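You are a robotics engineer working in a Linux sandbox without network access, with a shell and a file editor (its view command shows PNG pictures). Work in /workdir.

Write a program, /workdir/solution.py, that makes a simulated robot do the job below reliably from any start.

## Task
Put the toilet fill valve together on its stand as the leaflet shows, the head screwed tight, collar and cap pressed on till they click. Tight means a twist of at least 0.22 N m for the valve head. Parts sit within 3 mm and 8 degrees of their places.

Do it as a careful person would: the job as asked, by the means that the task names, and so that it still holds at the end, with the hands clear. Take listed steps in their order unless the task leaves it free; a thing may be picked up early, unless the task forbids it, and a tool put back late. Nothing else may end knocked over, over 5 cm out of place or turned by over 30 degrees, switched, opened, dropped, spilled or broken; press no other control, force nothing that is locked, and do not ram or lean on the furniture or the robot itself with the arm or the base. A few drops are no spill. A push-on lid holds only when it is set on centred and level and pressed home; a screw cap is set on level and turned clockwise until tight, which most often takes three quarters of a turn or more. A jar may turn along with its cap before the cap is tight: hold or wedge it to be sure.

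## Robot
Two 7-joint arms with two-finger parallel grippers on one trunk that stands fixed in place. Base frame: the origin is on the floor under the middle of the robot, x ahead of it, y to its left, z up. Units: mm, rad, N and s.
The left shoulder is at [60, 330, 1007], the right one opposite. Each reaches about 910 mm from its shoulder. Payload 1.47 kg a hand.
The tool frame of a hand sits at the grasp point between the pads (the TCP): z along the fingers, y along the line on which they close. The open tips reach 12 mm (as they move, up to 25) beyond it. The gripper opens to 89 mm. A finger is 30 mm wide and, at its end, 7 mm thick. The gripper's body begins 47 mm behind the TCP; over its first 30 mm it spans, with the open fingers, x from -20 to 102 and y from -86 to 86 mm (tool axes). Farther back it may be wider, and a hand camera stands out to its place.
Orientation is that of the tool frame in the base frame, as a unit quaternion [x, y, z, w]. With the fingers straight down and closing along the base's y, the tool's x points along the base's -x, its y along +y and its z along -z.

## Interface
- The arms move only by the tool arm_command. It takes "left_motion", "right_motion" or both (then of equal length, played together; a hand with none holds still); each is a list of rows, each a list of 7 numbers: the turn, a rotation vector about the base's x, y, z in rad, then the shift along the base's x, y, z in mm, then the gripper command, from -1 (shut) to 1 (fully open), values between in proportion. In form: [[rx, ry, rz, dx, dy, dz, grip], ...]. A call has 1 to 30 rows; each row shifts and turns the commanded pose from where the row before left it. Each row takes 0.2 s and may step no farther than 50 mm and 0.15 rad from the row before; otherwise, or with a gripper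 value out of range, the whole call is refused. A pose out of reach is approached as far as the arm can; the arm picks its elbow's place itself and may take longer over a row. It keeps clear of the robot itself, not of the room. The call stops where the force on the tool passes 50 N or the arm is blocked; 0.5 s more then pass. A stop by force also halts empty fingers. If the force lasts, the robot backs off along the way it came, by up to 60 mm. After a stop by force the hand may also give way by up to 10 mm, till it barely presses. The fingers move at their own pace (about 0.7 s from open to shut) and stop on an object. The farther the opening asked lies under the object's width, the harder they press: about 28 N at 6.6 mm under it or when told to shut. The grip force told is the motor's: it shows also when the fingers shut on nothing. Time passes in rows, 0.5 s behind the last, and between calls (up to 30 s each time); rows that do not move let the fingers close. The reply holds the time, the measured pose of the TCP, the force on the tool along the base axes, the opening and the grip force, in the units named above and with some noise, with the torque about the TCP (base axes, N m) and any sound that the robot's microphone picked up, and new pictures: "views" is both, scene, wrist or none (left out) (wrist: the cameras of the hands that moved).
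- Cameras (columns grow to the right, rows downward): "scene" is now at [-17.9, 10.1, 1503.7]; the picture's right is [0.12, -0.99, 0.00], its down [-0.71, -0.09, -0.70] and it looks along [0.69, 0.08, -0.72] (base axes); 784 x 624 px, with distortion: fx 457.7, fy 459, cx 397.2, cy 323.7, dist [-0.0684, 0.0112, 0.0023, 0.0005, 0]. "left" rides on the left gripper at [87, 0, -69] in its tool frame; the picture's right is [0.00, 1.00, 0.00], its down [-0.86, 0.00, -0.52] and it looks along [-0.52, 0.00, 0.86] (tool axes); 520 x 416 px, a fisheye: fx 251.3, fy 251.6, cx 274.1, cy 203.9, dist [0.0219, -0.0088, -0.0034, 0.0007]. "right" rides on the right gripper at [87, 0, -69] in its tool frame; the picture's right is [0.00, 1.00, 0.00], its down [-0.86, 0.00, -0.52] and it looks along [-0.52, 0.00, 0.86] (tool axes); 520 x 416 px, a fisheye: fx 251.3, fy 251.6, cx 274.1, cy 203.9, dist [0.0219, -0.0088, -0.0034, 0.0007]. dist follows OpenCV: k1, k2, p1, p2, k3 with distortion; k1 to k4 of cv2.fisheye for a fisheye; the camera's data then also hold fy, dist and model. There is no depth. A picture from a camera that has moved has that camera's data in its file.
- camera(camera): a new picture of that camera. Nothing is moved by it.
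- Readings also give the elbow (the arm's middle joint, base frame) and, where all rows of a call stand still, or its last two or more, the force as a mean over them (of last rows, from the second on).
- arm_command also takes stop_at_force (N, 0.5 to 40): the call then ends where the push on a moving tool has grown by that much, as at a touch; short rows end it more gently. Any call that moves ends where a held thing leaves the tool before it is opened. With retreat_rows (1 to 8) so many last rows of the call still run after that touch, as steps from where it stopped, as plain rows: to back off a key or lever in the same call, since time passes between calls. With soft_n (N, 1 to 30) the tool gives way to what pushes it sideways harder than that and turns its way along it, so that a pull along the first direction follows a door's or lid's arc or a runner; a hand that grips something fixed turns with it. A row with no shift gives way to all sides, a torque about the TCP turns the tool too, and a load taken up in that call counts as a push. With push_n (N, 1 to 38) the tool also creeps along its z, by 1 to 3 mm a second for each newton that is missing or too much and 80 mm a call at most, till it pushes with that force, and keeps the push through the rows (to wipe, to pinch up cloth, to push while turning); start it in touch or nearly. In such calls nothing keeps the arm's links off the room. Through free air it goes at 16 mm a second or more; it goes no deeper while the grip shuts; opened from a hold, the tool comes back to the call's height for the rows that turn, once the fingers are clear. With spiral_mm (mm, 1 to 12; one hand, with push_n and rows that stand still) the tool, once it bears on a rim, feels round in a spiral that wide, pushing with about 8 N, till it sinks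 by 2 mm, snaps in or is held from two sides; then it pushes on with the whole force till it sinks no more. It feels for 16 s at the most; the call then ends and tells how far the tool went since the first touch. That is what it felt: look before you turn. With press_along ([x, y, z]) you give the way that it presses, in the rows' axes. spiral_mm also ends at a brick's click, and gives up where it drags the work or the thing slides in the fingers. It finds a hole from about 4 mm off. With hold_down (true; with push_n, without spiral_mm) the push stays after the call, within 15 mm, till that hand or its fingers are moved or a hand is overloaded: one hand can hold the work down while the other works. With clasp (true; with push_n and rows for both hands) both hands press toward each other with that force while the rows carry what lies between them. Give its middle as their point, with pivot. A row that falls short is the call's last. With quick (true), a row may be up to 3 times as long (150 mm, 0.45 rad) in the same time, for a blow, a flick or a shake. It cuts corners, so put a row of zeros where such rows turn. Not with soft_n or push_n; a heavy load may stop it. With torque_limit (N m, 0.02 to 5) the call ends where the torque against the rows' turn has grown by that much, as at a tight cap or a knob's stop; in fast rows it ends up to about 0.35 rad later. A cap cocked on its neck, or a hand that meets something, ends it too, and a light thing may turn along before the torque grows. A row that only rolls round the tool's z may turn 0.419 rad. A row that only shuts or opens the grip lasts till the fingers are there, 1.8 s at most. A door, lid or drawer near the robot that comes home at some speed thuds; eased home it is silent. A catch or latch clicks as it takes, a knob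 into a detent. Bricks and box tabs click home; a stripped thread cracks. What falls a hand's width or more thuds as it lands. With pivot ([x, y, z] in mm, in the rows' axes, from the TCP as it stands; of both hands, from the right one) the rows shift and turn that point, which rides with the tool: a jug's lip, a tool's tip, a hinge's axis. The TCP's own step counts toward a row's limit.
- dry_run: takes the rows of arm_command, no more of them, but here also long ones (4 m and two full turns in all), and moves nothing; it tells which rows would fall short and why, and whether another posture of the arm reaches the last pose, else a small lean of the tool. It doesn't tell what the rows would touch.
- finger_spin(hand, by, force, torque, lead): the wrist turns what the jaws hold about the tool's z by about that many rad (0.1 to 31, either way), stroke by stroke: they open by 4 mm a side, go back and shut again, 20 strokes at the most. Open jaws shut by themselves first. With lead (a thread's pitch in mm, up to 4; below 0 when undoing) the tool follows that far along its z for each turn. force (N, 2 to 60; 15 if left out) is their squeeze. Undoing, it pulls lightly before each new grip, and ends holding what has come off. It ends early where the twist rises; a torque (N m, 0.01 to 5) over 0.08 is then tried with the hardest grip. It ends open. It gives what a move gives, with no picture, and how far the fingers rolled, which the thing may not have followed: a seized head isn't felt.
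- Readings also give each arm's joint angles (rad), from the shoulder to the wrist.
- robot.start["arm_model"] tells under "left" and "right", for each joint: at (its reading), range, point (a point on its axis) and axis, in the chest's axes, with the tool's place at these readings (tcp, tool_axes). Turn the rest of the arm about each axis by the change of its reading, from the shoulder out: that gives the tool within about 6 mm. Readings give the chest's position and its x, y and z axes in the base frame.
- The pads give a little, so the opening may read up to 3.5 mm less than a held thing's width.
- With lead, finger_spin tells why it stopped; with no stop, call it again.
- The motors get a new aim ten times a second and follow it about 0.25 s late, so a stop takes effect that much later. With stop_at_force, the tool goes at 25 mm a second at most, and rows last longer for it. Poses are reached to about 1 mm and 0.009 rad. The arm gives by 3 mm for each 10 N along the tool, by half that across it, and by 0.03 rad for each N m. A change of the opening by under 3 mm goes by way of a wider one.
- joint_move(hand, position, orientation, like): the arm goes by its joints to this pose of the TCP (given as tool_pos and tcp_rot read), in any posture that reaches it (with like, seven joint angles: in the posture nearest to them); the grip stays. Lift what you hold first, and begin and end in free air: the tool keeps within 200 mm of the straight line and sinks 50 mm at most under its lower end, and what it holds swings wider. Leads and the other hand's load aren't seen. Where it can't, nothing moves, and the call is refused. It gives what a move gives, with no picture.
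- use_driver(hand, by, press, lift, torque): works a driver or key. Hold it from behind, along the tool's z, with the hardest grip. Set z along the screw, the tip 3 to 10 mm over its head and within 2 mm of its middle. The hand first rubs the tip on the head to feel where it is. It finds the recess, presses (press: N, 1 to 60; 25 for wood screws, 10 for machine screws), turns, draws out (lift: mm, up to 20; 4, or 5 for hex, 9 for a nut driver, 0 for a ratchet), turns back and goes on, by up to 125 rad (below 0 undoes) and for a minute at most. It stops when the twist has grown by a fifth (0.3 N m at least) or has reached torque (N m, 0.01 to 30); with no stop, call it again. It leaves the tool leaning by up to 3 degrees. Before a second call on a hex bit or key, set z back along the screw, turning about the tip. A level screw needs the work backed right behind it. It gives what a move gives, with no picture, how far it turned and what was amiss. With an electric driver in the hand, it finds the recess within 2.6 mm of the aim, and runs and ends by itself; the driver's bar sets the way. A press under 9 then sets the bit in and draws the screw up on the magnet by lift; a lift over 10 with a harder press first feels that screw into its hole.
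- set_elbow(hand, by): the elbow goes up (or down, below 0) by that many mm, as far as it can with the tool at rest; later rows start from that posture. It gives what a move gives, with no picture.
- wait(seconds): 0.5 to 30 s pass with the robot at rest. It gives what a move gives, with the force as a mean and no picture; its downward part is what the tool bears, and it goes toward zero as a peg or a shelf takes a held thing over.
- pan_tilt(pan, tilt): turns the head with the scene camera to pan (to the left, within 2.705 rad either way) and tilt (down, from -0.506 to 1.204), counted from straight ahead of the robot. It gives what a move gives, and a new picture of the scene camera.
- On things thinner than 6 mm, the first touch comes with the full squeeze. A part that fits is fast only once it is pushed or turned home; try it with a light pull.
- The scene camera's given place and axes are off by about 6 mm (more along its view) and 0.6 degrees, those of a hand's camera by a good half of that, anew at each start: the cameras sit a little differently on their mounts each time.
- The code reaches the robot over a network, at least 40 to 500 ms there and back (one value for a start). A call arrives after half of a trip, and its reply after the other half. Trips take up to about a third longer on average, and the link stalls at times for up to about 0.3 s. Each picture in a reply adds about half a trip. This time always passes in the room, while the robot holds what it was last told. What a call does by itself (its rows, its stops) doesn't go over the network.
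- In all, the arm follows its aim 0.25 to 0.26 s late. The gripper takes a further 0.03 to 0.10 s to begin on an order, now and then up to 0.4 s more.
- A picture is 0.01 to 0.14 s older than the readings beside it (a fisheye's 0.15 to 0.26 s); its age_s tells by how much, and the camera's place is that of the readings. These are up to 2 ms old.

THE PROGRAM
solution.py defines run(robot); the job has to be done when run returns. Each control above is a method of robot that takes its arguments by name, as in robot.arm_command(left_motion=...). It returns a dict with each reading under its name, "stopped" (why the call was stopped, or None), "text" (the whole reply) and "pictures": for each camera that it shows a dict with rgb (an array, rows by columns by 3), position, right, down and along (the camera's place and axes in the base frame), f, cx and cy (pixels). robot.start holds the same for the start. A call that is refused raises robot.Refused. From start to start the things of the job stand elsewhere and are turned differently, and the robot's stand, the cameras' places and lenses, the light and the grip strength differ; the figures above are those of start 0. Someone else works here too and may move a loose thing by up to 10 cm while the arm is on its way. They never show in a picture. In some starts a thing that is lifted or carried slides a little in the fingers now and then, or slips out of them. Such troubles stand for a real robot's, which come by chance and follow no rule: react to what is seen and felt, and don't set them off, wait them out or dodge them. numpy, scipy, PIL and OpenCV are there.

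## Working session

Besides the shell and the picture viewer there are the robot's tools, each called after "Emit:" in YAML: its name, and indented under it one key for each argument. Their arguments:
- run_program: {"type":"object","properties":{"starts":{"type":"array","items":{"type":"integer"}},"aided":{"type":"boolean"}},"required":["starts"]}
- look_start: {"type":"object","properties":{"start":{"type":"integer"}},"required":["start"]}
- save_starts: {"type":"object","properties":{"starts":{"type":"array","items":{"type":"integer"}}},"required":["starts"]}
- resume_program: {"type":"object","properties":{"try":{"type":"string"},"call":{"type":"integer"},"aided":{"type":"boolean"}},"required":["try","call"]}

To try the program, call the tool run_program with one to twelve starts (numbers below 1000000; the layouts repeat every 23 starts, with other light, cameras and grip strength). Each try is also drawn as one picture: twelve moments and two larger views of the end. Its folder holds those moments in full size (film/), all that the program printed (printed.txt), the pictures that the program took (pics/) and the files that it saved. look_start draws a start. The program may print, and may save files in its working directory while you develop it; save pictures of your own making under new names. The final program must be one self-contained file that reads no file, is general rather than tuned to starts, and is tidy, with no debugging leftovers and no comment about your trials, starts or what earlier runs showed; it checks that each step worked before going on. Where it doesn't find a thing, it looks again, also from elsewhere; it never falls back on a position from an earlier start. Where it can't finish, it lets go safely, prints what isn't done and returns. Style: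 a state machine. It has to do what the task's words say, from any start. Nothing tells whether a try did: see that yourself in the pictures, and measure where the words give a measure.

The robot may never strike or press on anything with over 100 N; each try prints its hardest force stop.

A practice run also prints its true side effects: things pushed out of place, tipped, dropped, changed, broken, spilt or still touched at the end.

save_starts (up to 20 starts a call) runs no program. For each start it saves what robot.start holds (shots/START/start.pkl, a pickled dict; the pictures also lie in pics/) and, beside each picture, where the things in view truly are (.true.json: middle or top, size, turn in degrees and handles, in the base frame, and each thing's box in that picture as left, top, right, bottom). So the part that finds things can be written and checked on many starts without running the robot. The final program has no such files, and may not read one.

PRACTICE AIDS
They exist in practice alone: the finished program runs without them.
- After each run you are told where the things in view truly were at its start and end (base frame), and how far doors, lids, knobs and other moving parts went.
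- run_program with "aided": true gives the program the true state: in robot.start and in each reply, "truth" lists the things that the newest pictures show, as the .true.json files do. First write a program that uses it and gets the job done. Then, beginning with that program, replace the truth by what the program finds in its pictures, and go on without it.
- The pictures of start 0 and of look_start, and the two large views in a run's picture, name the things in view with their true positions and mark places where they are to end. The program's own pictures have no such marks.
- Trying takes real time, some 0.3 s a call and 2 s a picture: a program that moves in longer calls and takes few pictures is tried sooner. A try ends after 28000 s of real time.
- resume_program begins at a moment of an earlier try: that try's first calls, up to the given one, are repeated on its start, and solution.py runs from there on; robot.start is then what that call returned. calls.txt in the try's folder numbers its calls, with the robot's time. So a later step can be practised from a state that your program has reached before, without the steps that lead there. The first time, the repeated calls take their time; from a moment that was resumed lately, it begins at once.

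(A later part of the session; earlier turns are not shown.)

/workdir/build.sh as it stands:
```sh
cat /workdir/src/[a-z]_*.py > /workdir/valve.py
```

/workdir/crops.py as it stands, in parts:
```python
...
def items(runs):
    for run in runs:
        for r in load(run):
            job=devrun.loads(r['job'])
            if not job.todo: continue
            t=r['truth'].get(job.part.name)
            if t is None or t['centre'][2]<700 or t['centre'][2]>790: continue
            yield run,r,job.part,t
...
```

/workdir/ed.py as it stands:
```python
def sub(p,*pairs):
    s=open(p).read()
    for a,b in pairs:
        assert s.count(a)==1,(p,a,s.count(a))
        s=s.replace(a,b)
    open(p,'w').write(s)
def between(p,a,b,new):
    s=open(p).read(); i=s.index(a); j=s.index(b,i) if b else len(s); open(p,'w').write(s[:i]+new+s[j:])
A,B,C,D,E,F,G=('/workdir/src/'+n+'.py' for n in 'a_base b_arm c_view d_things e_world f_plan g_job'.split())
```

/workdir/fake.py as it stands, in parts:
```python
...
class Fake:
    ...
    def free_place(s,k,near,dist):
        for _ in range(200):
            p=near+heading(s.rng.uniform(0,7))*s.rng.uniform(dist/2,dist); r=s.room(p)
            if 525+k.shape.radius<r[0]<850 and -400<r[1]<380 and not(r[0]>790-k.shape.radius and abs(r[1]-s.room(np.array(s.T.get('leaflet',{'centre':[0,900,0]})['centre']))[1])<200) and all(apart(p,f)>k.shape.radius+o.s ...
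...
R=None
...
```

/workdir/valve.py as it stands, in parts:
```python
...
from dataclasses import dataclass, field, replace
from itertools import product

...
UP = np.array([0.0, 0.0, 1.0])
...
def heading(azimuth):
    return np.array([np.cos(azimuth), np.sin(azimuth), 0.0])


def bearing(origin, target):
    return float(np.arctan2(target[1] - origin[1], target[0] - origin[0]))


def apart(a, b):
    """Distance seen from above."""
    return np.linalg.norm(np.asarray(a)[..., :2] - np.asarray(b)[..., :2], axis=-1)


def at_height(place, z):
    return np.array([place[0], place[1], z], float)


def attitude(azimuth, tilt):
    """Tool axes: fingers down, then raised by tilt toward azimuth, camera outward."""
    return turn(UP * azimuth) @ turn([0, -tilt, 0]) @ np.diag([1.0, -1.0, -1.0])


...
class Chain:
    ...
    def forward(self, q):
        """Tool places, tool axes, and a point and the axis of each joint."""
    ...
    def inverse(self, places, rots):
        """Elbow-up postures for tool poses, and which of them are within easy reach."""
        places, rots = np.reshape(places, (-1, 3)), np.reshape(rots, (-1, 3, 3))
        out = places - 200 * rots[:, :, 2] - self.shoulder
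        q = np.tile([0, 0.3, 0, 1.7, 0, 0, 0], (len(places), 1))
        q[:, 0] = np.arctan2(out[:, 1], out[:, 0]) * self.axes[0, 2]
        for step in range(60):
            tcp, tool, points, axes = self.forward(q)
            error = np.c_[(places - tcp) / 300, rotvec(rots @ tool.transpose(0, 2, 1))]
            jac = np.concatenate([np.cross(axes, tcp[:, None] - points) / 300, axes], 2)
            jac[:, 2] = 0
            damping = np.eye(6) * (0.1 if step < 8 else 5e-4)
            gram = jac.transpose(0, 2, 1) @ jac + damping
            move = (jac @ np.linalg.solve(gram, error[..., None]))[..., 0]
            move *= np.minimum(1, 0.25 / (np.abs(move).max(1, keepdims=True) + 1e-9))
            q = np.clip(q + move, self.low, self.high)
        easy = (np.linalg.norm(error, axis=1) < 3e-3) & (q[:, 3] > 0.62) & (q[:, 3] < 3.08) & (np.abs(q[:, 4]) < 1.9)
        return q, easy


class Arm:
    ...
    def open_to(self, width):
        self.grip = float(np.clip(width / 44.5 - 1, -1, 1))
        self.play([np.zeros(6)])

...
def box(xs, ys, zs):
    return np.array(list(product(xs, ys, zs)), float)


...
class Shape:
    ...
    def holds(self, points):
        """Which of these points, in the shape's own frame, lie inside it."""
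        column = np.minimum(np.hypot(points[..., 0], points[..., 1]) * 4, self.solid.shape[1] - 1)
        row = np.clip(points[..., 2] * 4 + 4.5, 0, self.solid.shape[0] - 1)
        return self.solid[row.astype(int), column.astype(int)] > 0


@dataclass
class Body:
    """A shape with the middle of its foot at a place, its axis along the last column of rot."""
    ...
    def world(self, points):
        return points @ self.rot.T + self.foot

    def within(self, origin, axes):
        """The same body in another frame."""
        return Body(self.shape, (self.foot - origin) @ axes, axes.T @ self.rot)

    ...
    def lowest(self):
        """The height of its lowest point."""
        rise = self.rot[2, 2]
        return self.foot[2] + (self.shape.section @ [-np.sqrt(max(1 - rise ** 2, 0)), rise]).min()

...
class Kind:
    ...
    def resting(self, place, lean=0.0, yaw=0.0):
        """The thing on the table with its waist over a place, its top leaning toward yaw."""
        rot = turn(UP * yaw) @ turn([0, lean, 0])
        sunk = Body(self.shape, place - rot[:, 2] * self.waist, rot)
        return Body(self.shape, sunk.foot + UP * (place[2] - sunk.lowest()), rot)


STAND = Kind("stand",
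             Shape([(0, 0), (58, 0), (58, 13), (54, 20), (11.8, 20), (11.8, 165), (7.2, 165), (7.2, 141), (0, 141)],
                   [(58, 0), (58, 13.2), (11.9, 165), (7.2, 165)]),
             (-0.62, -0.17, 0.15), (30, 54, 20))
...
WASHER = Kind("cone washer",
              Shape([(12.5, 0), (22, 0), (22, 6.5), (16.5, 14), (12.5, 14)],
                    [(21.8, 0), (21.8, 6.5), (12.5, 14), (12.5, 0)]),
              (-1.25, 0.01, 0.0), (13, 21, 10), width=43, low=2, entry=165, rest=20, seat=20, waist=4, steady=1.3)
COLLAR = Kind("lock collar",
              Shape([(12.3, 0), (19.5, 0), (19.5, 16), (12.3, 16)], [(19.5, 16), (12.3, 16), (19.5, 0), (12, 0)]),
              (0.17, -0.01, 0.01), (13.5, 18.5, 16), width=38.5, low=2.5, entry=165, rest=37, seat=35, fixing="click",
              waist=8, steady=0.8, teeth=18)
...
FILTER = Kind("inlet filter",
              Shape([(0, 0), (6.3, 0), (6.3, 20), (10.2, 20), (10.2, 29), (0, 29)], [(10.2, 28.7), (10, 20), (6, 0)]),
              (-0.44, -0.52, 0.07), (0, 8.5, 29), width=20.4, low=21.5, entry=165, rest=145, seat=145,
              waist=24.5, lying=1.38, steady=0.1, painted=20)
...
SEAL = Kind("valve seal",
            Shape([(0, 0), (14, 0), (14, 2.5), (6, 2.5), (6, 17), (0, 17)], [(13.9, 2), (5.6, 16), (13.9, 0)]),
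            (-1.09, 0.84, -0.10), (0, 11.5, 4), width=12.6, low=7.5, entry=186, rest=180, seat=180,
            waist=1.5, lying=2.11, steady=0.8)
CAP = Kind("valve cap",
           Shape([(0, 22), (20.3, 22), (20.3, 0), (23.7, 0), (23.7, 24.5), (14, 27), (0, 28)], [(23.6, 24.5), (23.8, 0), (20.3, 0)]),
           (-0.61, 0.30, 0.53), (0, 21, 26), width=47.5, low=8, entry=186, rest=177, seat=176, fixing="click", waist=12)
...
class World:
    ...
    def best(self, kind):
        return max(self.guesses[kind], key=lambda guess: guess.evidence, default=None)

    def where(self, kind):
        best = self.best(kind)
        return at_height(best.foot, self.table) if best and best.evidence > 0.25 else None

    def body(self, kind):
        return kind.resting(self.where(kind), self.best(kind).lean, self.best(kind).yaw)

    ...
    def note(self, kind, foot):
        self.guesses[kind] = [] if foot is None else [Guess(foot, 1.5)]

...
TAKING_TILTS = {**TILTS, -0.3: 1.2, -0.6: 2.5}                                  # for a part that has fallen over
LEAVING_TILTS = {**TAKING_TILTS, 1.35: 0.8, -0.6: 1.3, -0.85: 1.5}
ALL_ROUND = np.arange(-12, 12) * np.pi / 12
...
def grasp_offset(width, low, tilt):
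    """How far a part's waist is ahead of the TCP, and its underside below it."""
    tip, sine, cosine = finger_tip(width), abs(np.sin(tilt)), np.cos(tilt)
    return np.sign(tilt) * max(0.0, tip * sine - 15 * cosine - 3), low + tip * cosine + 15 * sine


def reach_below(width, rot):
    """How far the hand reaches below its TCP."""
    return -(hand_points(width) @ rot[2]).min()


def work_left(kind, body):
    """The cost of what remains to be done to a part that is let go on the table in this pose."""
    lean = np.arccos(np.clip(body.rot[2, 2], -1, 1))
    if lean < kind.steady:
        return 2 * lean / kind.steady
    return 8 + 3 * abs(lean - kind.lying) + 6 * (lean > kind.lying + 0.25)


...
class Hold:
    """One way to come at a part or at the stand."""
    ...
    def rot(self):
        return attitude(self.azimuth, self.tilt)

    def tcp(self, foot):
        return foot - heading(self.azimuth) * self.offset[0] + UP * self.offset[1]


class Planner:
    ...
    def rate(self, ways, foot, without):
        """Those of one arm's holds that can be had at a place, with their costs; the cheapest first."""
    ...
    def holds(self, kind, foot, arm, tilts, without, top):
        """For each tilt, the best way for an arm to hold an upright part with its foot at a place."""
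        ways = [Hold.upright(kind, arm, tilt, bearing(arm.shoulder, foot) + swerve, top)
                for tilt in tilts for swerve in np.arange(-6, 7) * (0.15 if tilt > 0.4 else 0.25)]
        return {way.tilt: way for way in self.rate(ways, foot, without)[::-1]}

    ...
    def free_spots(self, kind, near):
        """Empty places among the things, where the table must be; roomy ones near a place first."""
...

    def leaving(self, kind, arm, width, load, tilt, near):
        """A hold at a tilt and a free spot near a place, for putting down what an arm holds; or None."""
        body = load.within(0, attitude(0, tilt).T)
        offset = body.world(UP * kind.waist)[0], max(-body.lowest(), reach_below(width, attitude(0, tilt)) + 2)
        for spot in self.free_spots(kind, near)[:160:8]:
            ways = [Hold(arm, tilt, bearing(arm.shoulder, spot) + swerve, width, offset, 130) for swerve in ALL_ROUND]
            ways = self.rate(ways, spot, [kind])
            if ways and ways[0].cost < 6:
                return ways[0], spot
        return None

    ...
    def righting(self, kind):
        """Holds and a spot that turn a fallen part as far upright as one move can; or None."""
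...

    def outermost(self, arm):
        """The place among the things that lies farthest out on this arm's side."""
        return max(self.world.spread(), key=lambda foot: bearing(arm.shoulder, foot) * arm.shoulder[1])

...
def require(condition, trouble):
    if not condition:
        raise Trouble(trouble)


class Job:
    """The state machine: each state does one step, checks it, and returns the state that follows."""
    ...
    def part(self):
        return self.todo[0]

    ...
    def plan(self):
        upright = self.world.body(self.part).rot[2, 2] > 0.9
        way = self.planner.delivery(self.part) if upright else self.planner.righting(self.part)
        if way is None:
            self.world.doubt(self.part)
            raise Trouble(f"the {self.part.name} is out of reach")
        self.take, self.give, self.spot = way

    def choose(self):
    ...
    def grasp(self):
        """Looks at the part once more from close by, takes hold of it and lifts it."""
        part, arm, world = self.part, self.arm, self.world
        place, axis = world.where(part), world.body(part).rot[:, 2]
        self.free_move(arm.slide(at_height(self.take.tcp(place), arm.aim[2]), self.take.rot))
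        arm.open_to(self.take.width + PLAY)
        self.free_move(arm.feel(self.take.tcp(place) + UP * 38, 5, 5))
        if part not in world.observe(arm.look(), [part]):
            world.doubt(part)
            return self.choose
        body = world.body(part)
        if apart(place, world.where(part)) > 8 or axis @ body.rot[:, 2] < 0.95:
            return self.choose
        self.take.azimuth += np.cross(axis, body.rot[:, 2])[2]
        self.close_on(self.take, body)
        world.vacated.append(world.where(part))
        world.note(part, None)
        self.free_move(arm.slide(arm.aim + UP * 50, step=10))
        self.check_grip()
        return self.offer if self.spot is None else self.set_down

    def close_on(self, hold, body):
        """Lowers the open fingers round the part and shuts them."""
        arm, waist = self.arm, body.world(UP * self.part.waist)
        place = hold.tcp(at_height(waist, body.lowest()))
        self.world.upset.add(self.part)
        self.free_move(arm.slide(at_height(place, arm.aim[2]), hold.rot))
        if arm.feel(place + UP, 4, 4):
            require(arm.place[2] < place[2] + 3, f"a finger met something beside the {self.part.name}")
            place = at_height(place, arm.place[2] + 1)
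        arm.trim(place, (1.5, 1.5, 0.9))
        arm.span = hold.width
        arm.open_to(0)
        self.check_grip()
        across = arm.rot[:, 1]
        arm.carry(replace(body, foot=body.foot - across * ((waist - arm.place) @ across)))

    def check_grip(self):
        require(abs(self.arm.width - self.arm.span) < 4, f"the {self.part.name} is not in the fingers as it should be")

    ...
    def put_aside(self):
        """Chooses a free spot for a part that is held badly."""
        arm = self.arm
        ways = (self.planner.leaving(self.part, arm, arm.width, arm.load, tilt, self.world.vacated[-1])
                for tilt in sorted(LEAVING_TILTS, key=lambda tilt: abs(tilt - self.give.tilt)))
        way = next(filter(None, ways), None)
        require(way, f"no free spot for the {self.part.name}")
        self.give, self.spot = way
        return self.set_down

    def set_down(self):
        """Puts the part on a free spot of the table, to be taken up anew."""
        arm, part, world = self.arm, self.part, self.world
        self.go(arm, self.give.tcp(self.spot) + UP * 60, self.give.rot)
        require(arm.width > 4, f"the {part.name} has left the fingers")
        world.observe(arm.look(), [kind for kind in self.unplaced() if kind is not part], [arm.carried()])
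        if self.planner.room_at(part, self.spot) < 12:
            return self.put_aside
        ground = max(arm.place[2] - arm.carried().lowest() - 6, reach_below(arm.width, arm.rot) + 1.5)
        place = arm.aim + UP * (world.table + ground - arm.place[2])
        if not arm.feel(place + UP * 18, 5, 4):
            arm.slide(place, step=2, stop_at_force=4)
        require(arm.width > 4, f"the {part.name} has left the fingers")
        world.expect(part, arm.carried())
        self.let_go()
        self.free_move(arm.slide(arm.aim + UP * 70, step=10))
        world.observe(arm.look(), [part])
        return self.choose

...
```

```bash
cd /workdir; cat > righttest.py <<'E'
from fake import *
import fake,time
def case(a):
    layout,seed=a; R=fake.R=Fake(layout,seed,0,0); job=Job(R); st=job.begin; R.state=''
    while st.__name__!='approach': st=job.step(st)
    W,P=job.world,job.planner; out=[]
    for k in (WASHER,COLLAR,FILTER,SEAL,CAP):
      for lean in ([np.pi] if k is WASHER else [np.pi,k.lying,k.lying] if k is not COLLAR else [np.pi]):
        old=W.where(k); p=R.free_place(k,R.foot[STAND] if R.rng.random()<0.6 else old,170)
        if p is None: continue
        yaw=R.rng.uniform(-np.pi,np.pi); W.note(k,p); W.best(k).lean,W.best(k).yaw=lean,yaw; W.upset={k}; t0=time.time()
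        w=P.righting(k); s=f"L{layout} {k.name.split()[-1]} at {p[:2].round()} lean {lean:.1f} yaw {yaw:.1f}: "
        if w:
            t,g,spot=w; b=W.body(k).within(t.tcp(p),t.rot).within(0,g.rot.T); l=np.arccos(b.rot[2,2]); rad=bearing(t.arm.shoulder,p)
            good=l<k.steady or lean>3 and k is not WASHER and l<k.lying+.25
            s+=f"{'ok ' if good else 'BAD'} {t.arm.side[0]} take {t.tilt} sw {(t.azimuth-rad+np.pi)%(2*np.pi)-np.pi:.1f} c{t.cost:.1f} give {g.tilt} sw {(g.azimuth-bearing(t.arm.shoulder,spot)):.1f} c{g.cost:.1f} -> {l:.2f} spot {spot[:2].round()}"
        else: s+='BAD none'
        out.append(s+f" {time.time()-t0:.0f}s"); W.note(k,old)
    return out
if __name__=='__main__':
    import multiprocessing as mp
    with mp.Pool(2) as p:
        for r in p.imap(case,[(l,int(sys.argv[1])*100+l) for l in range(23)]): print('\n'.join(r),flush=True)
E
python3 - <<'E'
from ed import *
sub(B,('''        for step in range(60):
''','''        roll = self.forward(q)[1].transpose(0, 2, 1) @ rots
        q[:, 6] = np.arctan2(roll[:, 1, 0] - roll[:, 0, 1], roll[:, 0, 0] + roll[:, 1, 1]) * (self.axes[6] @ self.tool[:, 2])
        for step in range(60):
'''))
E
sh build.sh; export OMP_NUM_THREADS=1; time python3 righttest.py 1 > /tmp/rt.txt; wc -l < /tmp/rt.txt; grep -c BAD /tmp/rt.txt; grep BAD /tmp/rt.txt | head -50; grep ' ok ' /tmp/rt.txt | awk '{print $2,($(NF-0)),$0}' | grep -oE '^[a-z]+|lean [0-9.]+|take [-0-9.]+|give [-0-9.]+' | paste - - - - | sort | uniq -c | sort -k2,2 -k4,4 -k1nr | awk '$1>2'
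```

```text
253
61
L0 seal at [732. -92.] lean 2.1 yaw -0.9: BAD l take 0.45 sw -0.3 c3.1 give 0.45 sw 0.0 c0.4 -> 2.11 spot [729. -85.] 0s
L1 filter at [807. -66.] lean 1.4 yaw 1.3: BAD none 0s
L1 cap at [771.  35.] lean 1.6 yaw 0.7: BAD r take 1.1 sw 0.2 c0.8 give 1.1 sw 0.0 c0.0 -> 1.57 spot [715.  27.] 0s
L2 seal at [842. 208.] lean 2.1 yaw -0.5: BAD l take 0.6 sw -0.3 c2.0 give 0.6 sw 0.0 c0.0 -> 2.11 spot [819. 199.] 0s
L2 cap at [844. 117.] lean 1.6 yaw 0.8: BAD none 0s
L3 filter at [783. 120.] lean 1.4 yaw 1.1: BAD none 0s
L3 seal at [ 665. -291.] lean 2.1 yaw -2.1: BAD r take 0.0 sw 1.0 c1.8 give 0.0 sw 0.3 c0.2 -> 2.11 spot [ 675. -271.] 1s
L3 cap at [ 808. -328.] lean 1.6 yaw -1.5: BAD none 0s
L4 washer at [809. 145.] lean 3.1 yaw -1.9: BAD l take 0.85 sw 0.0 c2.3 give -0.6 sw 2.6 c1.7 -> 1.69 spot [796. 148.] 1s
L4 filter at [675. 199.] lean 1.4 yaw -1.3: BAD l take 0.0 sw 2.1 c4.0 give 0.0 sw 0.0 c0.0 -> 1.38 spot [664. 188.] 0s
L4 seal at [ 731. -296.] lean 2.1 yaw -1.4: BAD r take 0.0 sw 1.7 c2.6 give 0.0 sw 0.5 c0.6 -> 2.11 spot [ 724. -276.] 1s
L4 seal at [805.  86.] lean 2.1 yaw -0.7: BAD l take 0.6 sw -0.5 c6.5 give 0.6 sw 0.0 c0.0 -> 2.11 spot [724. -52.] 0s
L5 washer at [725. 231.] lean 3.1 yaw -0.9: BAD l take 0.85 sw 0.0 c3.2 give -0.6 sw 2.6 c1.3 -> 1.69 spot [720. 209.] 1s
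L5 filter at [818.  21.] lean 1.4 yaw -0.1: BAD l take 0.6 sw 0.2 c5.1 give 0.6 sw 0.0 c0.1 -> 1.38 spot [800.  29.] 0s
L5 seal at [814. -31.] lean 2.1 yaw -3.1: BAD r take 0.45 sw -0.3 c7.0 give 0.45 sw 0.3 c2.1 -> 2.11 spot [800. -11.] 0s
L5 cap at [794.  87.] lean 1.6 yaw 0.8: BAD l take 0.6 sw 1.0 c13.0 give 0.6 sw 0.0 c0.0 -> 1.57 spot [780.  89.] 0s
L5 cap at [801.  79.] lean 1.6 yaw -0.3: BAD l take 0.45 sw 0.1 c2.1 give 0.45 sw 0.0 c0.0 -> 1.57 spot [780.  89.] 1s
L7 washer at [812.  91.] lean 3.1 yaw 2.7: BAD l take 0.85 sw -0.8 c10.9 give -0.6 sw -2.9 c1.9 -> 1.69 spot [769. -60.] 1s
L7 seal at [827.  46.] lean 2.1 yaw 0.3: BAD r take 1.1 sw -0.0 c8.3 give 1.1 sw 0.0 c0.0 -> 2.11 spot [789. -40.] 0s
L8 seal at [808. 184.] lean 2.1 yaw -0.5: BAD l take 0.6 sw -0.3 c1.7 give 0.6 sw 0.0 c0.0 -> 2.11 spot [795. 172.] 0s
L8 seal at [823.  -7.] lean 2.1 yaw -1.3: BAD none 0s
L8 cap at [807. 127.] lean 1.6 yaw -1.6: BAD none 0s
L8 cap at [787. 132.] lean 1.6 yaw -2.1: BAD none 0s
L9 washer at [745. 182.] lean 3.1 yaw -1.2: BAD l take -0.3 sw 2.6 c2.9 give 1.1 sw 0.0 c0.0 -> 1.74 spot [606. 114.] 1s
L9 seal at [830. 172.] lean 2.1 yaw 0.2: BAD l take 0.6 sw 0.4 c2.2 give 0.6 sw 0.0 c0.0 -> 2.11 spot [806. 174.] 0s
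L9 seal at [830. -32.] lean 2.1 yaw 2.8: BAD none 0s
L9 cap at [841.  11.] lean 1.6 yaw 0.7: BAD r take 0.85 sw 0.3 c2.2 give 0.85 sw 0.5 c2.9 -> 1.57 spot [826.   9.] 0s
L10 filter at [ 676. -278.] lean 1.4 yaw -0.5: BAD r take 0.0 sw -0.6 c3.5 give 0.0 sw 0.0 c0.0 -> 1.38 spot [ 698. -158.] 1s
L11 washer at [833. -34.] lean 3.1 yaw -1.6: BAD l take 0.85 sw 0.0 c1.5 give -0.6 sw 2.6 c4.4 -> 1.69 spot [816. -29.] 1s
L11 filter at [771. -19.] lean 1.4 yaw 1.2: BAD r take 0.6 sw 0.8 c6.1 give 0.6 sw 0.0 c0.0 -> 1.38 spot [ 716. -189.] 0s
L11 seal at [ 670. -156.] lean 2.1 yaw 1.6: BAD r take 0.0 sw -1.8 c2.8 give 0.0 sw 0.8 c0.7 -> 2.11 spot [ 696. -169.] 0s
L11 cap at [762.  19.] lean 1.6 yaw -0.1: BAD l take 0.45 sw 0.3 c2.7 give 0.45 sw -0.3 c1.1 -> 1.57 spot [756.  27.] 0s
L12 washer at [820. -35.] lean 3.1 yaw -1.9: BAD l take 0.85 sw 0.0 c1.2 give -0.6 sw -2.9 c2.3 -> 1.69 spot [806. -65.] 1s
L12 filter at [ 747. -277.] lean 1.4 yaw -0.8: BAD r take 0.3 sw -0.9 c2.2 give 0.3 sw 0.0 c0.0 -> 1.38 spot [ 746. -287.] 1s
L12 seal at [ 758. -263.] lean 2.1 yaw 0.3: BAD r take 0.45 sw 0.2 c1.0 give 0.45 sw 0.0 c0.0 -> 2.11 spot [ 755. -265.] 1s
L12 seal at [663. -53.] lean 2.1 yaw -1.3: BAD l take 0.6 sw -0.7 c3.2 give 0.6 sw 0.0 c0.5 -> 2.11 spot [655. -45.] 0s
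L13 filter at [ 667. -177.] lean 1.4 yaw 0.6: BAD r take 0.3 sw 0.4 c2.7 give 0.3 sw 0.5 c1.1 -> 1.38 spot [ 686. -187.] 1s
L13 seal at [846.   9.] lean 2.1 yaw -0.3: BAD l take 1.1 sw 0.1 c4.3 give 1.1 sw 0.0 c0.0 -> 2.11 spot [811.  13.] 0s
L13 seal at [837. -84.] lean 2.1 yaw 1.0: BAD r take 0.85 sw 0.7 c3.2 give 0.85 sw 0.5 c3.3 -> 2.11 spot [831. -87.] 0s
L15 filter at [783.  -3.] lean 1.4 yaw 1.0: BAD r take 0.85 sw 0.6 c2.3 give 0.85 sw 0.8 c3.0 -> 1.38 spot [759.  24.] 0s
L15 seal at [ 784. -194.] lean 2.1 yaw -1.0: BAD r take 0.85 sw -1.2 c4.2 give 0.85 sw 0.0 c0.0 -> 2.11 spot [ 779. -176.] 0s
L16 seal at [842.   1.] lean 2.1 yaw -0.5: BAD none 0s
L17 washer at [799.  50.] lean 3.1 yaw -2.9: BAD l take 0.6 sw 0.0 c2.6 give -0.85 sw -2.1 c1.0 -> 1.69 spot [603. 103.] 1s
L17 seal at [799. -70.] lean 2.1 yaw 2.9: BAD none 0s
L18 filter at [813. 134.] lean 1.4 yaw 0.7: BAD none 0s
L18 filter at [805. -28.] lean 1.4 yaw -0.9: BAD none 0s
L18 seal at [800. 222.] lean 2.1 yaw -0.1: BAD l take 0.45 sw 0.0 c1.4 give 0.45 sw 0.0 c0.5 -> 2.11 spot [784. 213.] 0s
L18 seal at [733.  24.] lean 2.1 yaw 0.9: BAD r take 0.6 sw 0.5 c3.3 give 0.6 sw 0.0 c0.0 -> 2.11 spot [684.  13.] 0s
L19 seal at [ 501. -526.] lean 2.1 yaw 0.6: BAD r take 0.0 sw -2.2 c2.0 give 0.0 sw -2.1 c1.0 -> 2.11 spot [ 492. -505.] 0s
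L20 filter at [ 679. -304.] lean 1.4 yaw -0.7: BAD r take 0.45 sw -0.7 c2.3 give 0.45 sw 0.0 c0.0 -> 1.38 spot [ 680. -284.] 1s
     14 cap	lean 1.6	take 0.0	give 1.1
      7 cap	lean 1.6	take 0.85	give -0.6
      5 cap	lean 1.6	take -0.3	give 1.1
      4 cap	lean 1.6	take 1.1	give -0.3
      3 cap	lean 1.6	take -0.3	give 0.85
     12 cap	lean 3.1	take 0.85	give -0.6
      8 cap	lean 3.1	take 1.1	give -0.6
      3 cap	lean 3.1	take -0.3	give 1.1
      8 collar	lean 3.1	take 0.85	give -0.6
      6 collar	lean 3.1	take -0.3	give 1.1
      6 collar	lean 3.1	take 1.1	give -0.6
     19 filter	lean 1.4	take -0.3	give 1.1
      6 filter	lean 1.4	take 1.1	give -0.3
      5 filter	lean 1.4	take 0.0	give 1.35
     14 filter	lean 3.1	take 1.1	give -0.6
      5 filter	lean 3.1	take -0.6	give 1.1
      4 filter	lean 3.1	take 0.85	give -0.85
     14 seal	lean 2.1	take -0.3	give 1.1
      3 seal	lean 2.1	take 0.85	give -0.6
      8 seal	lean 3.1	take 0.85	give 0.0
      6 seal	lean 3.1	take 1.1	give 0.0
      4 seal	lean 3.1	take 0.3	give 1.1
     13 washer	lean 3.1	take 1.1	give -0.85
real	1m43.810s
user	3m16.360s
sys	0m2.253s
```

```bash
cd /workdir; python3 - <<'E'
from ed import *
between(F,'def work_left','@dataclass\nclass Hold','''def leaning(body):
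    return float(np.arccos(np.clip(body.rot[2, 2], -1, 1)))


def fallen_to(kind, body):
    """The lean at which a part comes to rest when it is let go on the table in a pose."""
    lean = leaning(body)
    if lean < kind.steady:
        return 0.0
    return kind.lying if lean < kind.lying + 0.25 and kind is not WASHER else np.pi


''')
between(F,'    def leaving','    def outermost','''    def leavings(self, kind, arm, width, load, tilt, origin):
        """Holds at a tilt and free spots, handy and near its origin, for putting down what an arm holds."""
        body = load.within(0, attitude(0, tilt).T)
        offset = body.world(UP * kind.waist)[0], max(-body.lowest(), reach_below(width, attitude(0, tilt)) + 2)
        near = origin - heading(bearing(arm.shoulder, origin)) * max(apart(arm.shoulder, origin) - 580, 0)
        for spot in self.free_spots(kind, near)[:120:12]:
            ways = [Hold(arm, tilt, bearing(arm.shoulder, spot) + swerve, width, offset, 130) for swerve in ALL_ROUND]
            yield from ((way, spot) for way in self.rate(ways, spot, [kind])[::3] if way.cost < 6)

    def fallen_picks(self, kind, body, askew):
        """The holds on a part that has fallen over: one for each arm, tilt and way that it then sits in the hand."""
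        waist, axis, best = body.world(UP * kind.waist), body.rot[:, 2], {}
        width = 2 * kind.shape.radius - 1
        if askew:
            width = 2 * np.hypot(kind.shape.radius, max(kind.waist, kind.shape.height - kind.waist))
        for arm, (top, extra) in product(self.arms, ((200, 0), (120, 1))):
            along = bearing((0, 0), axis) + box((0, np.pi), (0, 0.12, -0.12), [0]).sum(1)
            ways = [Hold(arm, tilt, azimuth, width, grasp_offset(width, max(2, waist[2] - body.lowest() - 10), tilt), top,
                         cost + extra + 0.5 * arm.parked + 12 * abs(attitude(azimuth, 0)[:, 1] @ axis))
                    for tilt, cost in TAKING_TILTS.items()
                    for azimuth in (bearing(arm.shoulder, waist) + ALL_ROUND if askew or axis[2] < -0.9 else along)]
            for way in self.rate(ways, at_height(waist, body.lowest()), [kind]):
                key = arm, way.tilt, heading(way.azimuth) @ axis > 0.5
                best[key] = min(best.get(key, way), way, key=lambda each: each.cost)
        return list(best.values())

    def tumbles(self, kind, body, final):
        """Ways to take a fallen part up and put it down turned: (take, give, spot, how it comes to rest); the best first."""
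        place, options = at_height(body.world(UP * kind.waist), body.lowest()), []
        takes = self.fallen_picks(kind, body, False) or ([] if final else self.fallen_picks(kind, body, True))
        for take, (tilt, cost) in product(takes, LEAVING_TILTS.items()):
            load = body.within(take.tcp(place), take.rot)
            left = load.within(0, attitude(0, tilt).T)
            fall, lean = max(left.lowest() + reach_below(take.width, attitude(0, tilt)), 0), fallen_to(kind, left)
            cost += take.cost + fall / 10 + (8 + lean + 3 * abs(leaning(left) - lean) if lean else 2 * leaning(left) / kind.steady)
            if not (final and lean):
                options.append((cost, take, load, tilt, lean))
        for _, take, load, tilt, lean in sorted(options, key=lambda option: option[0])[:12]:
            for give, spot in islice(self.leavings(kind, take.arm, take.width, load, tilt, place), 8):
                yield take, give, spot, kind.resting(spot, lean, bearing((0, 0), give.rot @ load.rot[:, 2]))

    def righting(self, kind):
        """Holds and a spot that stand a fallen part up, or leave it so that the next move can; or None."""
        fallback = None
        for *way, after in islice(self.tumbles(kind, self.world.body(kind), False), 40):
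            if leaning(after) == 0 or next(self.tumbles(kind, after, True), None):
                return way
            fallback = fallback or way
        return fallback

''')
sub(A,('from itertools import product','from itertools import islice, product'))
sub(G,("upright = self.world.body(self.part).rot[2, 2] > 0.9","upright = leaning(self.world.body(self.part)) < 0.5"),
('''        arm.span = hold.width
        arm.open_to(0)
        self.check_grip()
''','''        arm.open_to(0)
        arm.span = arm.width
        require(arm.width > 4 and (leaning(body) > 0.5 or abs(arm.width - hold.width) < 4),
                f"the fingers have not shut on the {self.part.name} as they should")
'''),
('''        ways = (self.planner.leaving(self.part, arm, arm.width, arm.load, tilt, self.world.vacated[-1])
                for tilt in sorted(LEAVING_TILTS, key=lambda tilt: abs(tilt - self.give.tilt)))
        way = next(filter(None, ways), None)
''','''        tilts = sorted(LEAVING_TILTS, key=lambda tilt: leaning(arm.load.within(0, attitude(0, tilt).T)))
        way = next((way for tilt in tilts
                    for way in self.planner.leavings(self.part, arm, arm.width, arm.load, tilt, self.world.vacated[-1])), None)
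'''),
('''        self.give, self.spot = way
        return self.set_down''','''        (self.give, self.spot), arm.span = way, arm.width
        return self.set_down'''),
('''self.give.rot)
        require(arm.width > 4, f"the {part.name} has left the fingers")
''','''self.give.rot)
        self.check_grip()
'''),('''        require(arm.width > 4, f"the {part.name} has left the fingers")
''','''        self.check_grip()
'''))
E
sh build.sh; export OMP_NUM_THREADS=1; time python3 righttest.py 1 > /tmp/rt.txt; wc -l < /tmp/rt.txt; grep -c BAD /tmp/rt.txt; grep -E 'none|[0-9][0-9]s$|[4-9]s$' /tmp/rt.txt | head -50;
```

```text
Still running in the background as job /tmp/bash_jobs.1000/45d2c9fc235d (pid 4731)./workdir/righttest.py:14: RuntimeWarning: invalid value encountered in arccos
  t,g,spot=w; b=W.body(k).within(t.tcp(p),t.rot).within(0,g.rot.T); l=np.arccos(b.rot[2,2]); rad=bearing(t.arm.shoulder,p)
/workdir/righttest.py:14: RuntimeWarning: invalid value encountered in arccos
  t,g,spot=w; b=W.body(k).within(t.tcp(p),t.rot).within(0,g.rot.T); l=np.arccos(b.rot[2,2]); rad=bearing(t.arm.shoulder,p)
```

```bash
cat /tmp/rt.txt | tail -30; ls /tmp/bash_jobs.1000/45d2c9fc235d; ps aux | grep python | head; cd /workdir; ls; wc -l src/*.py
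```

```text
L14 filter at [ 490. -384.] lean 1.4 yaw -0.1: ok  r take 0.0 sw -0.0 c3.2 give 1.35 sw -1.3 c4.6 -> 0.03 spot [ 518. -321.] 0s
L14 filter at [ 539. -562.] lean 1.4 yaw -2.5: ok  r take -0.3 sw -2.0 c2.2 give 1.1 sw -1.0 c5.7 -> 0.02 spot [ 478. -561.] 0s
L14 seal at [ 592. -565.] lean 3.1 yaw -1.0: ok  r take 0.6 sw 0.0 c0.5 give -0.3 sw -2.4 c1.1 -> 2.24 spot [ 578. -556.] 16s
L14 seal at [ 621. -522.] lean 2.1 yaw -0.1: ok  r take 0.0 sw 0.2 c5.7 give 1.35 sw -1.3 c4.6 -> 0.76 spot [ 518. -336.] 0s
L14 seal at [ 526. -635.] lean 2.1 yaw 0.4: ok  r take -0.3 sw 1.0 c2.9 give 1.1 sw -0.3 c2.6 -> 0.71 spot [ 498. -575.] 0s
L14 cap at [ 494. -553.] lean 3.1 yaw -1.5: ok  r take 0.85 sw 0.0 c0.2 give -0.6 sw -1.0 c1.5 -> 1.69 spot [ 470. -541.] 1s
L14 cap at [ 671. -438.] lean 1.6 yaw -0.1: ok  r take 0.0 sw 0.1 c3.1 give 1.1 sw -0.8 c4.6 -> 0.47 spot [ 670. -401.] 0s
L14 cap at [ 208. -683.] lean 1.6 yaw -2.6: ok  r take 0.0 sw -1.4 c3.8 give 1.1 sw -0.3 c1.9 -> 0.47 spot [ 208. -683.] 0s
L15 washer at [809. 333.] lean 3.1 yaw 2.4: ok  l take 1.1 sw 0.0 c0.5 give -0.85 sw 2.4 c2.4 -> 1.19 spot [779. 264.] 1s
L15 collar at [789.  77.] lean 3.1 yaw -3.0: ok  r take 0.85 sw 0.5 c3.0 give -0.6 sw -2.1 c2.6 -> 1.69 spot [755.  24.] 3s
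L15 filter at [754.  99.] lean 3.1 yaw -1.0: ok  l take -0.6 sw 2.1 c4.6 give 1.1 sw 0.5 c2.2 -> 1.44 spot [599. 164.] 15s
L15 filter at [724. 159.] lean 1.4 yaw 1.3: ok  l take -0.3 sw 1.5 c5.3 give 1.1 sw 0.5 c2.9 -> 0.02 spot [619. 264.] 1s
L15 filter at [783.  -3.] lean 1.4 yaw 1.0: BAD r take 0.85 sw 0.6 c2.3 give 1.1 sw -0.3 c2.2 -> 1.13 spot [619. 264.] 5s
L15 seal at [828.  -4.] lean 3.1 yaw -0.4: ok  r take 0.85 sw 0.0 c0.4 give 0.0 sw 1.8 c1.2 -> 2.29 spot [ 719. -176.] 7s
L15 seal at [ 784. -194.] lean 2.1 yaw -1.0: BAD r take 0.85 sw -1.2 c4.2 give 0.85 sw 0.0 c1.3 -> 2.11 spot [ 759. -156.] 19s
L15 seal at [761.  95.] lean 2.1 yaw 2.3: ok  l take -0.3 sw 2.6 c4.7 give 1.1 sw 0.0 c0.1 -> 0.71 spot [599. 164.] 0s
L15 cap at [ 823. -181.] lean 3.1 yaw -1.9: ok  r take 1.1 sw 0.0 c0.0 give -0.6 sw -2.6 c1.1 -> 1.44 spot [ 779. -141.] 19s
L15 cap at [561. 156.] lean 1.6 yaw -1.5: ok  r take -0.3 sw -2.3 c2.3 give 1.1 sw 0.0 c0.0 -> 0.17 spot [581. 169.] 1s
L15 cap at [ 743. -349.] lean 1.6 yaw -1.1: ok  r take 0.0 sw -1.0 c4.3 give 1.1 sw 0.0 c0.0 -> 0.47 spot [ 719. -249.] 1s
L16 washer at [ 789. -142.] lean 3.1 yaw -1.9: ok  r take 1.1 sw 1.0 c6.3 give -0.85 sw -2.4 c1.1 -> 1.19 spot [ 741. -249.] 1s
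L16 collar at [738. 239.] lean 3.1 yaw -1.0: ok  l take 1.1 sw 0.0 c0.5 give -0.6 sw -2.6 c1.1 -> 1.44 spot [721. 211.] 2s
L16 filter at [ 546. -222.] lean 3.1 yaw -1.9: ok  r take 1.1 sw 0.0 c0.1 give -0.6 sw 1.8 c1.0 -> 1.44 spot [ 626. -249.] 18s
L16 filter at [596. -15.] lean 1.4 yaw 1.6: ok  r take -0.3 sw 1.0 c4.1 give 1.1 sw -0.5 c2.2 -> 0.02 spot [615. -89.] 1s
L16 filter at [618.  35.] lean 1.4 yaw -3.0: ok  r take 1.1 sw -0.4 c5.0 give -0.3 sw 1.8 c2.7 -> 0.02 spot [655.  51.] 1s
L16 seal at [833.   3.] lean 3.1 yaw -1.9: ok  l take 0.85 sw 0.0 c2.3 give 0.0 sw 0.0 c0.3 -> 2.29 spot [681.  91.] 9s
L16 seal at [581. -10.] lean 2.1 yaw -2.7: ok  r take 0.85 sw -0.1 c0.5 give -0.6 sw 2.1 c1.0 -> 0.66 spot [581.  -9.] 1s
L16 seal at [842.   1.] lean 2.1 yaw -0.5: BAD l take 0.85 sw 0.0 c3.3 give 0.85 sw 1.0 c3.0 -> 2.11 spot [581.  -9.] 3s
L16 cap at [810.  48.] lean 3.1 yaw -2.5: ok  l take 0.85 sw 0.0 c1.6 give -0.6 sw -2.1 c1.0 -> 1.69 spot [601.  15.] 2s
L16 cap at [ 621. -288.] lean 1.6 yaw -1.1: ok  r take 0.0 sw -1.1 c3.6 give 1.1 sw 0.0 c0.0 -> 0.47 spot [ 621. -268.] 0s
L16 cap at [ 760. -148.] lean 1.6 yaw -1.7: ok  r take -0.3 sw -2.1 c8.5 give 0.85 sw 0.0 c2.1 -> 0.44 spot [ 761. -145.] 0s
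pid
stderr
stdout
waiter
agent     4767  0.0  0.0   4320  2672 ?        S    17:50   0:00 grep python
__pycache__
brief.sh
build.sh
calls.sh
caltest.py
cam.py
crops.py
dev.py
devrun.py
ed.py
exp_drop.py
exp_tilt.py
fake.py
falldata.py
falltest.py
last.sh
layouts.py
lib.py
m.png
m2.png
mont.py
mount015.pkl
pics
plantest.py
pose1.py
rect.py
righttest.py
runs
shapeba.py
shots
solution.py
src
src_v1
src_v2
start0
t.py
uptest.py
valve.py
views.py
why.py
   51 src/a_base.py
  167 src/b_arm.py
  247 src/c_view.py
  158 src/d_things.py
  226 src/e_world.py
  357 src/f_plan.py
  470 src/g_job.py
 1676 total
```

```bash
cd /workdir; cat src/a_base.py src/b_arm.py
```

```text
"""Assembles a toilet fill valve on its stand with two arms and their cameras.

Lengths are in mm, angles in rad, forces in N; places are in the robot's base frame.
"""
from dataclasses import dataclass, field, replace
from itertools import islice, product

import cv2
import numpy as np
from scipy.optimize import least_squares
from scipy.spatial import ConvexHull
from scipy.spatial.transform import Rotation

UP = np.array([0.0, 0.0, 1.0])


# ---------------------------------------------------------------- geometry

def unit(v):
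    return v / np.maximum(np.linalg.norm(v, axis=-1, keepdims=True), 1e-12)


def turn(rotvec):
    return Rotation.from_rotvec(rotvec).as_matrix()


def rotvec(matrix):
    return Rotation.from_matrix(matrix).as_rotvec()


def heading(azimuth):
    return np.array([np.cos(azimuth), np.sin(azimuth), 0.0])


def bearing(origin, target):
    return float(np.arctan2(target[1] - origin[1], target[0] - origin[0]))


def apart(a, b):
    """Distance seen from above."""
    return np.linalg.norm(np.asarray(a)[..., :2] - np.asarray(b)[..., :2], axis=-1)


def at_height(place, z):
    return np.array([place[0], place[1], z], float)


def attitude(azimuth, tilt):
    """Tool axes: fingers down, then raised by tilt toward azimuth, camera outward."""
    return turn(UP * azimuth) @ turn([0, -tilt, 0]) @ np.diag([1.0, -1.0, -1.0])


# ---------------------------------------------------------------- arms

class Trouble(Exception):
    """A step did not work; the job is taken up again from what can be seen."""


class Chain:
    """Kinematics of one arm, for many postures at once."""

    def __init__(self, start, side):
        model = start["arm_model"][side]
        chest, frame = np.array(start["chest position"]), np.array(start["chest axes"])
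        self.zero = np.array(model["at"])
        self.low, self.high = np.array(model["range"]).T
        self.points = np.array(model["point"]) @ frame + chest
        self.axes = unit(np.array(model["axis"]) @ frame)
        self.tcp = np.array(model["tcp"]) @ frame + chest
        self.tool = (np.array(model["tool_axes"]) @ frame).T
        self.shoulder = self.points[0]

    def forward(self, q):
        """Tool places, tool axes, and a point and the axis of each joint."""
        rot, shift = np.tile(np.eye(3), (len(q), 1, 1)), np.zeros((len(q), 3))
        points, axes = [], []
        for point, axis, angle in zip(self.points, self.axes, (q - self.zero).T):
            points.append(rot @ point + shift)
            axes.append(rot @ axis)
            step = turn(np.outer(angle, axis))
            shift = shift + np.einsum("nij,nj->ni", rot, point - step @ point)
            rot = rot @ step
        return rot @ self.tcp + shift, rot @ self.tool, np.stack(points, 1), np.stack(axes, 1)

    def inverse(self, places, rots):
        """Elbow-up postures for tool poses, and which of them are within easy reach."""
        places, rots = np.reshape(places, (-1, 3)), np.reshape(rots, (-1, 3, 3))
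        out = places - 200 * rots[:, :, 2] - self.shoulder
        q = np.tile([0, 0.3, 0, 1.7, 0, 0, 0], (len(places), 1))
        q[:, 0] = np.arctan2(out[:, 1], out[:, 0]) * self.axes[0, 2]
        roll = self.forward(q)[1].transpose(0, 2, 1) @ rots
        q[:, 6] = np.arctan2(roll[:, 1, 0] - roll[:, 0, 1], roll[:, 0, 0] + roll[:, 1, 1]) * (self.axes[6] @ self.tool[:, 2])
        for step in range(60):
            tcp, tool, points, axes = self.forward(q)
            error = np.c_[(places - tcp) / 300, rotvec(rots @ tool.transpose(0, 2, 1))]
            jac = np.concatenate([np.cross(axes, tcp[:, None] - points) / 300, axes], 2)
            jac[:, 2] = 0
            damping = np.eye(6) * (0.1 if step < 8 else 5e-4)
            gram = jac.transpose(0, 2, 1) @ jac + damping
            move = (jac @ np.linalg.solve(gram, error[..., None]))[..., 0]
            move *= np.minimum(1, 0.25 / (np.abs(move).max(1, keepdims=True) + 1e-9))
            q = np.clip(q + move, self.low, self.high)
        easy = (np.linalg.norm(error, axis=1) < 3e-3) & (q[:, 3] > 0.62) & (q[:, 3] < 3.08) & (np.abs(q[:, 4]) < 1.9)
        return q, easy


class Arm:
    """One arm: its readings, the pose that it was last told, and its moves."""

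    def __init__(self, robot, side):
        self.robot, self.side = robot, side
        self.chain = Chain(robot.start, side)
        self.shoulder = self.chain.shoulder
        self.grip = 1.0
        self.heard = ""
        self.mount, self.calibrated, self.calibrations = np.zeros(6), False, 0
        self.load = None        # what it holds, as a Body in the tool's frame
        self.span = 0.0         # how wide that is
        self.take(robot.start)
        self.settle()
        self.idle, self.parked = self.joints, False     # its posture while the other arm works

    def take(self, reply):
        self.reply = reply
        self.place = np.array(reply[self.side + "_tool_pos"])
        self.rot = Rotation.from_quat(reply[self.side + "_tcp_rot"]).as_matrix()
        self.joints = np.array(reply[self.side + "_joint angles"])
        self.width = reply[self.side + "_grip_width"]
        self.force = np.array(reply.get(self.side + "_mean force", reply[self.side + "_force"]))
        self.torque = np.array(reply[self.side + "_wrist_torque"])
        self.heard += "".join(line for line in reply["text"].split("\n") if line.startswith("heard"))

    def settle(self):
        self.aim, self.aim_rot = self.place.copy(), self.rot.copy()

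    def play(self, rows, **options):
        """Plays rows of turn and shift; tells why they were stopped, if they were."""
        for first in range(0, len(rows), 30):
            motion = [[float(v) for v in row] + [self.grip] for row in rows[first:first + 30]]
            self.take(self.robot.arm_command(**{self.side + "_motion": motion}, **options))
            pivot = self.aim_rot.T @ options.get("pivot", np.zeros(3))
            point = self.aim + self.aim_rot @ pivot
            for row in motion:
                point, self.aim_rot = point + row[3:6], turn(row[:3]) @ self.aim_rot
            self.aim = point - self.aim_rot @ pivot
            if self.reply["stopped"]:
                self.settle()
                return self.reply["stopped"]
        return None

    def slide(self, place, rot=None, step=30.0, **options):
        """Straight move of the tool."""
        shift = place - self.aim
        spin = np.zeros(3) if rot is None else rotvec(rot @ self.aim_rot.T)
        count = int(max(1, np.ceil(np.linalg.norm(shift) / step), np.ceil(np.linalg.norm(spin) / 0.13)))
        return self.play([np.r_[spin, shift] / count] * count, **options)

    def feel(self, place, step, force):
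        """Straight move that ends at a touch; a stop that does not come again at the same place was none."""
        last = np.inf
        while stopped := self.slide(place, step=step, stop_at_force=force):
            if "force" not in stopped or np.linalg.norm(self.place - last) < 2.5:
                return stopped
            last = self.place
        return None

    def swing(self, place, rot):
        """Move by the joints into the elbow-up posture for a pose."""
        q, _ = self.chain.inverse(place, rot)
        self.take(self.robot.joint_move(hand=self.side, position=place.tolist(), like=q[0].tolist(),
                                        orientation=Rotation.from_matrix(rot).as_quat().tolist()))
        self.aim, self.aim_rot = place.copy(), rot.copy()
        if self.reply["stopped"]:
            self.settle()
        return self.reply["stopped"]

    def trim(self, place, within):
        """Small moves until the measured place is the wanted one."""
        for _ in range(3):
            if np.linalg.norm((place - self.place) / within) < 1:
                return
            self.slide(self.aim + 0.7 * (place - self.place))

    def relax(self):
        """Takes the load off the tool."""
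        self.slide(self.place)

    def bear_down(self, force):
        """Small moves until the tool pushes down with a force, and with little to the side."""
        for _ in range(6):
            self.rest()
            excess = self.force - UP * force
            if abs(excess[2]) < 1 + force / 15 and np.hypot(*excess[:2]) < 2.5 + force / 10:
                return
            self.slide(self.aim + np.clip(excess * [0.35, 0.35, 0.9], -8, 8))

    def twist(self, angle, step, **options):
        """Turns the tool about the upright through the TCP, clockwise from above."""
        count = int(np.ceil(abs(angle) / step))
        return self.play([np.r_[-UP * angle / count, 0, 0, 0]] * count, **options)

    def rest(self):
        self.take(self.robot.wait(seconds=0.5))

    def open_to(self, width):
        self.grip = float(np.clip(width / 44.5 - 1, -1, 1))
        self.play([np.zeros(6)])

    def look(self):
        self.rest()
        return View(self.robot.camera(camera=self.side)["pictures"][self.side], self.mount, self)

    def carry(self, body):
        self.load = body.within(self.place, self.rot)

    def carried(self):
        return Body(self.load.shape, self.place + self.rot @ self.load.foot, self.rot @ self.load.rot)
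```

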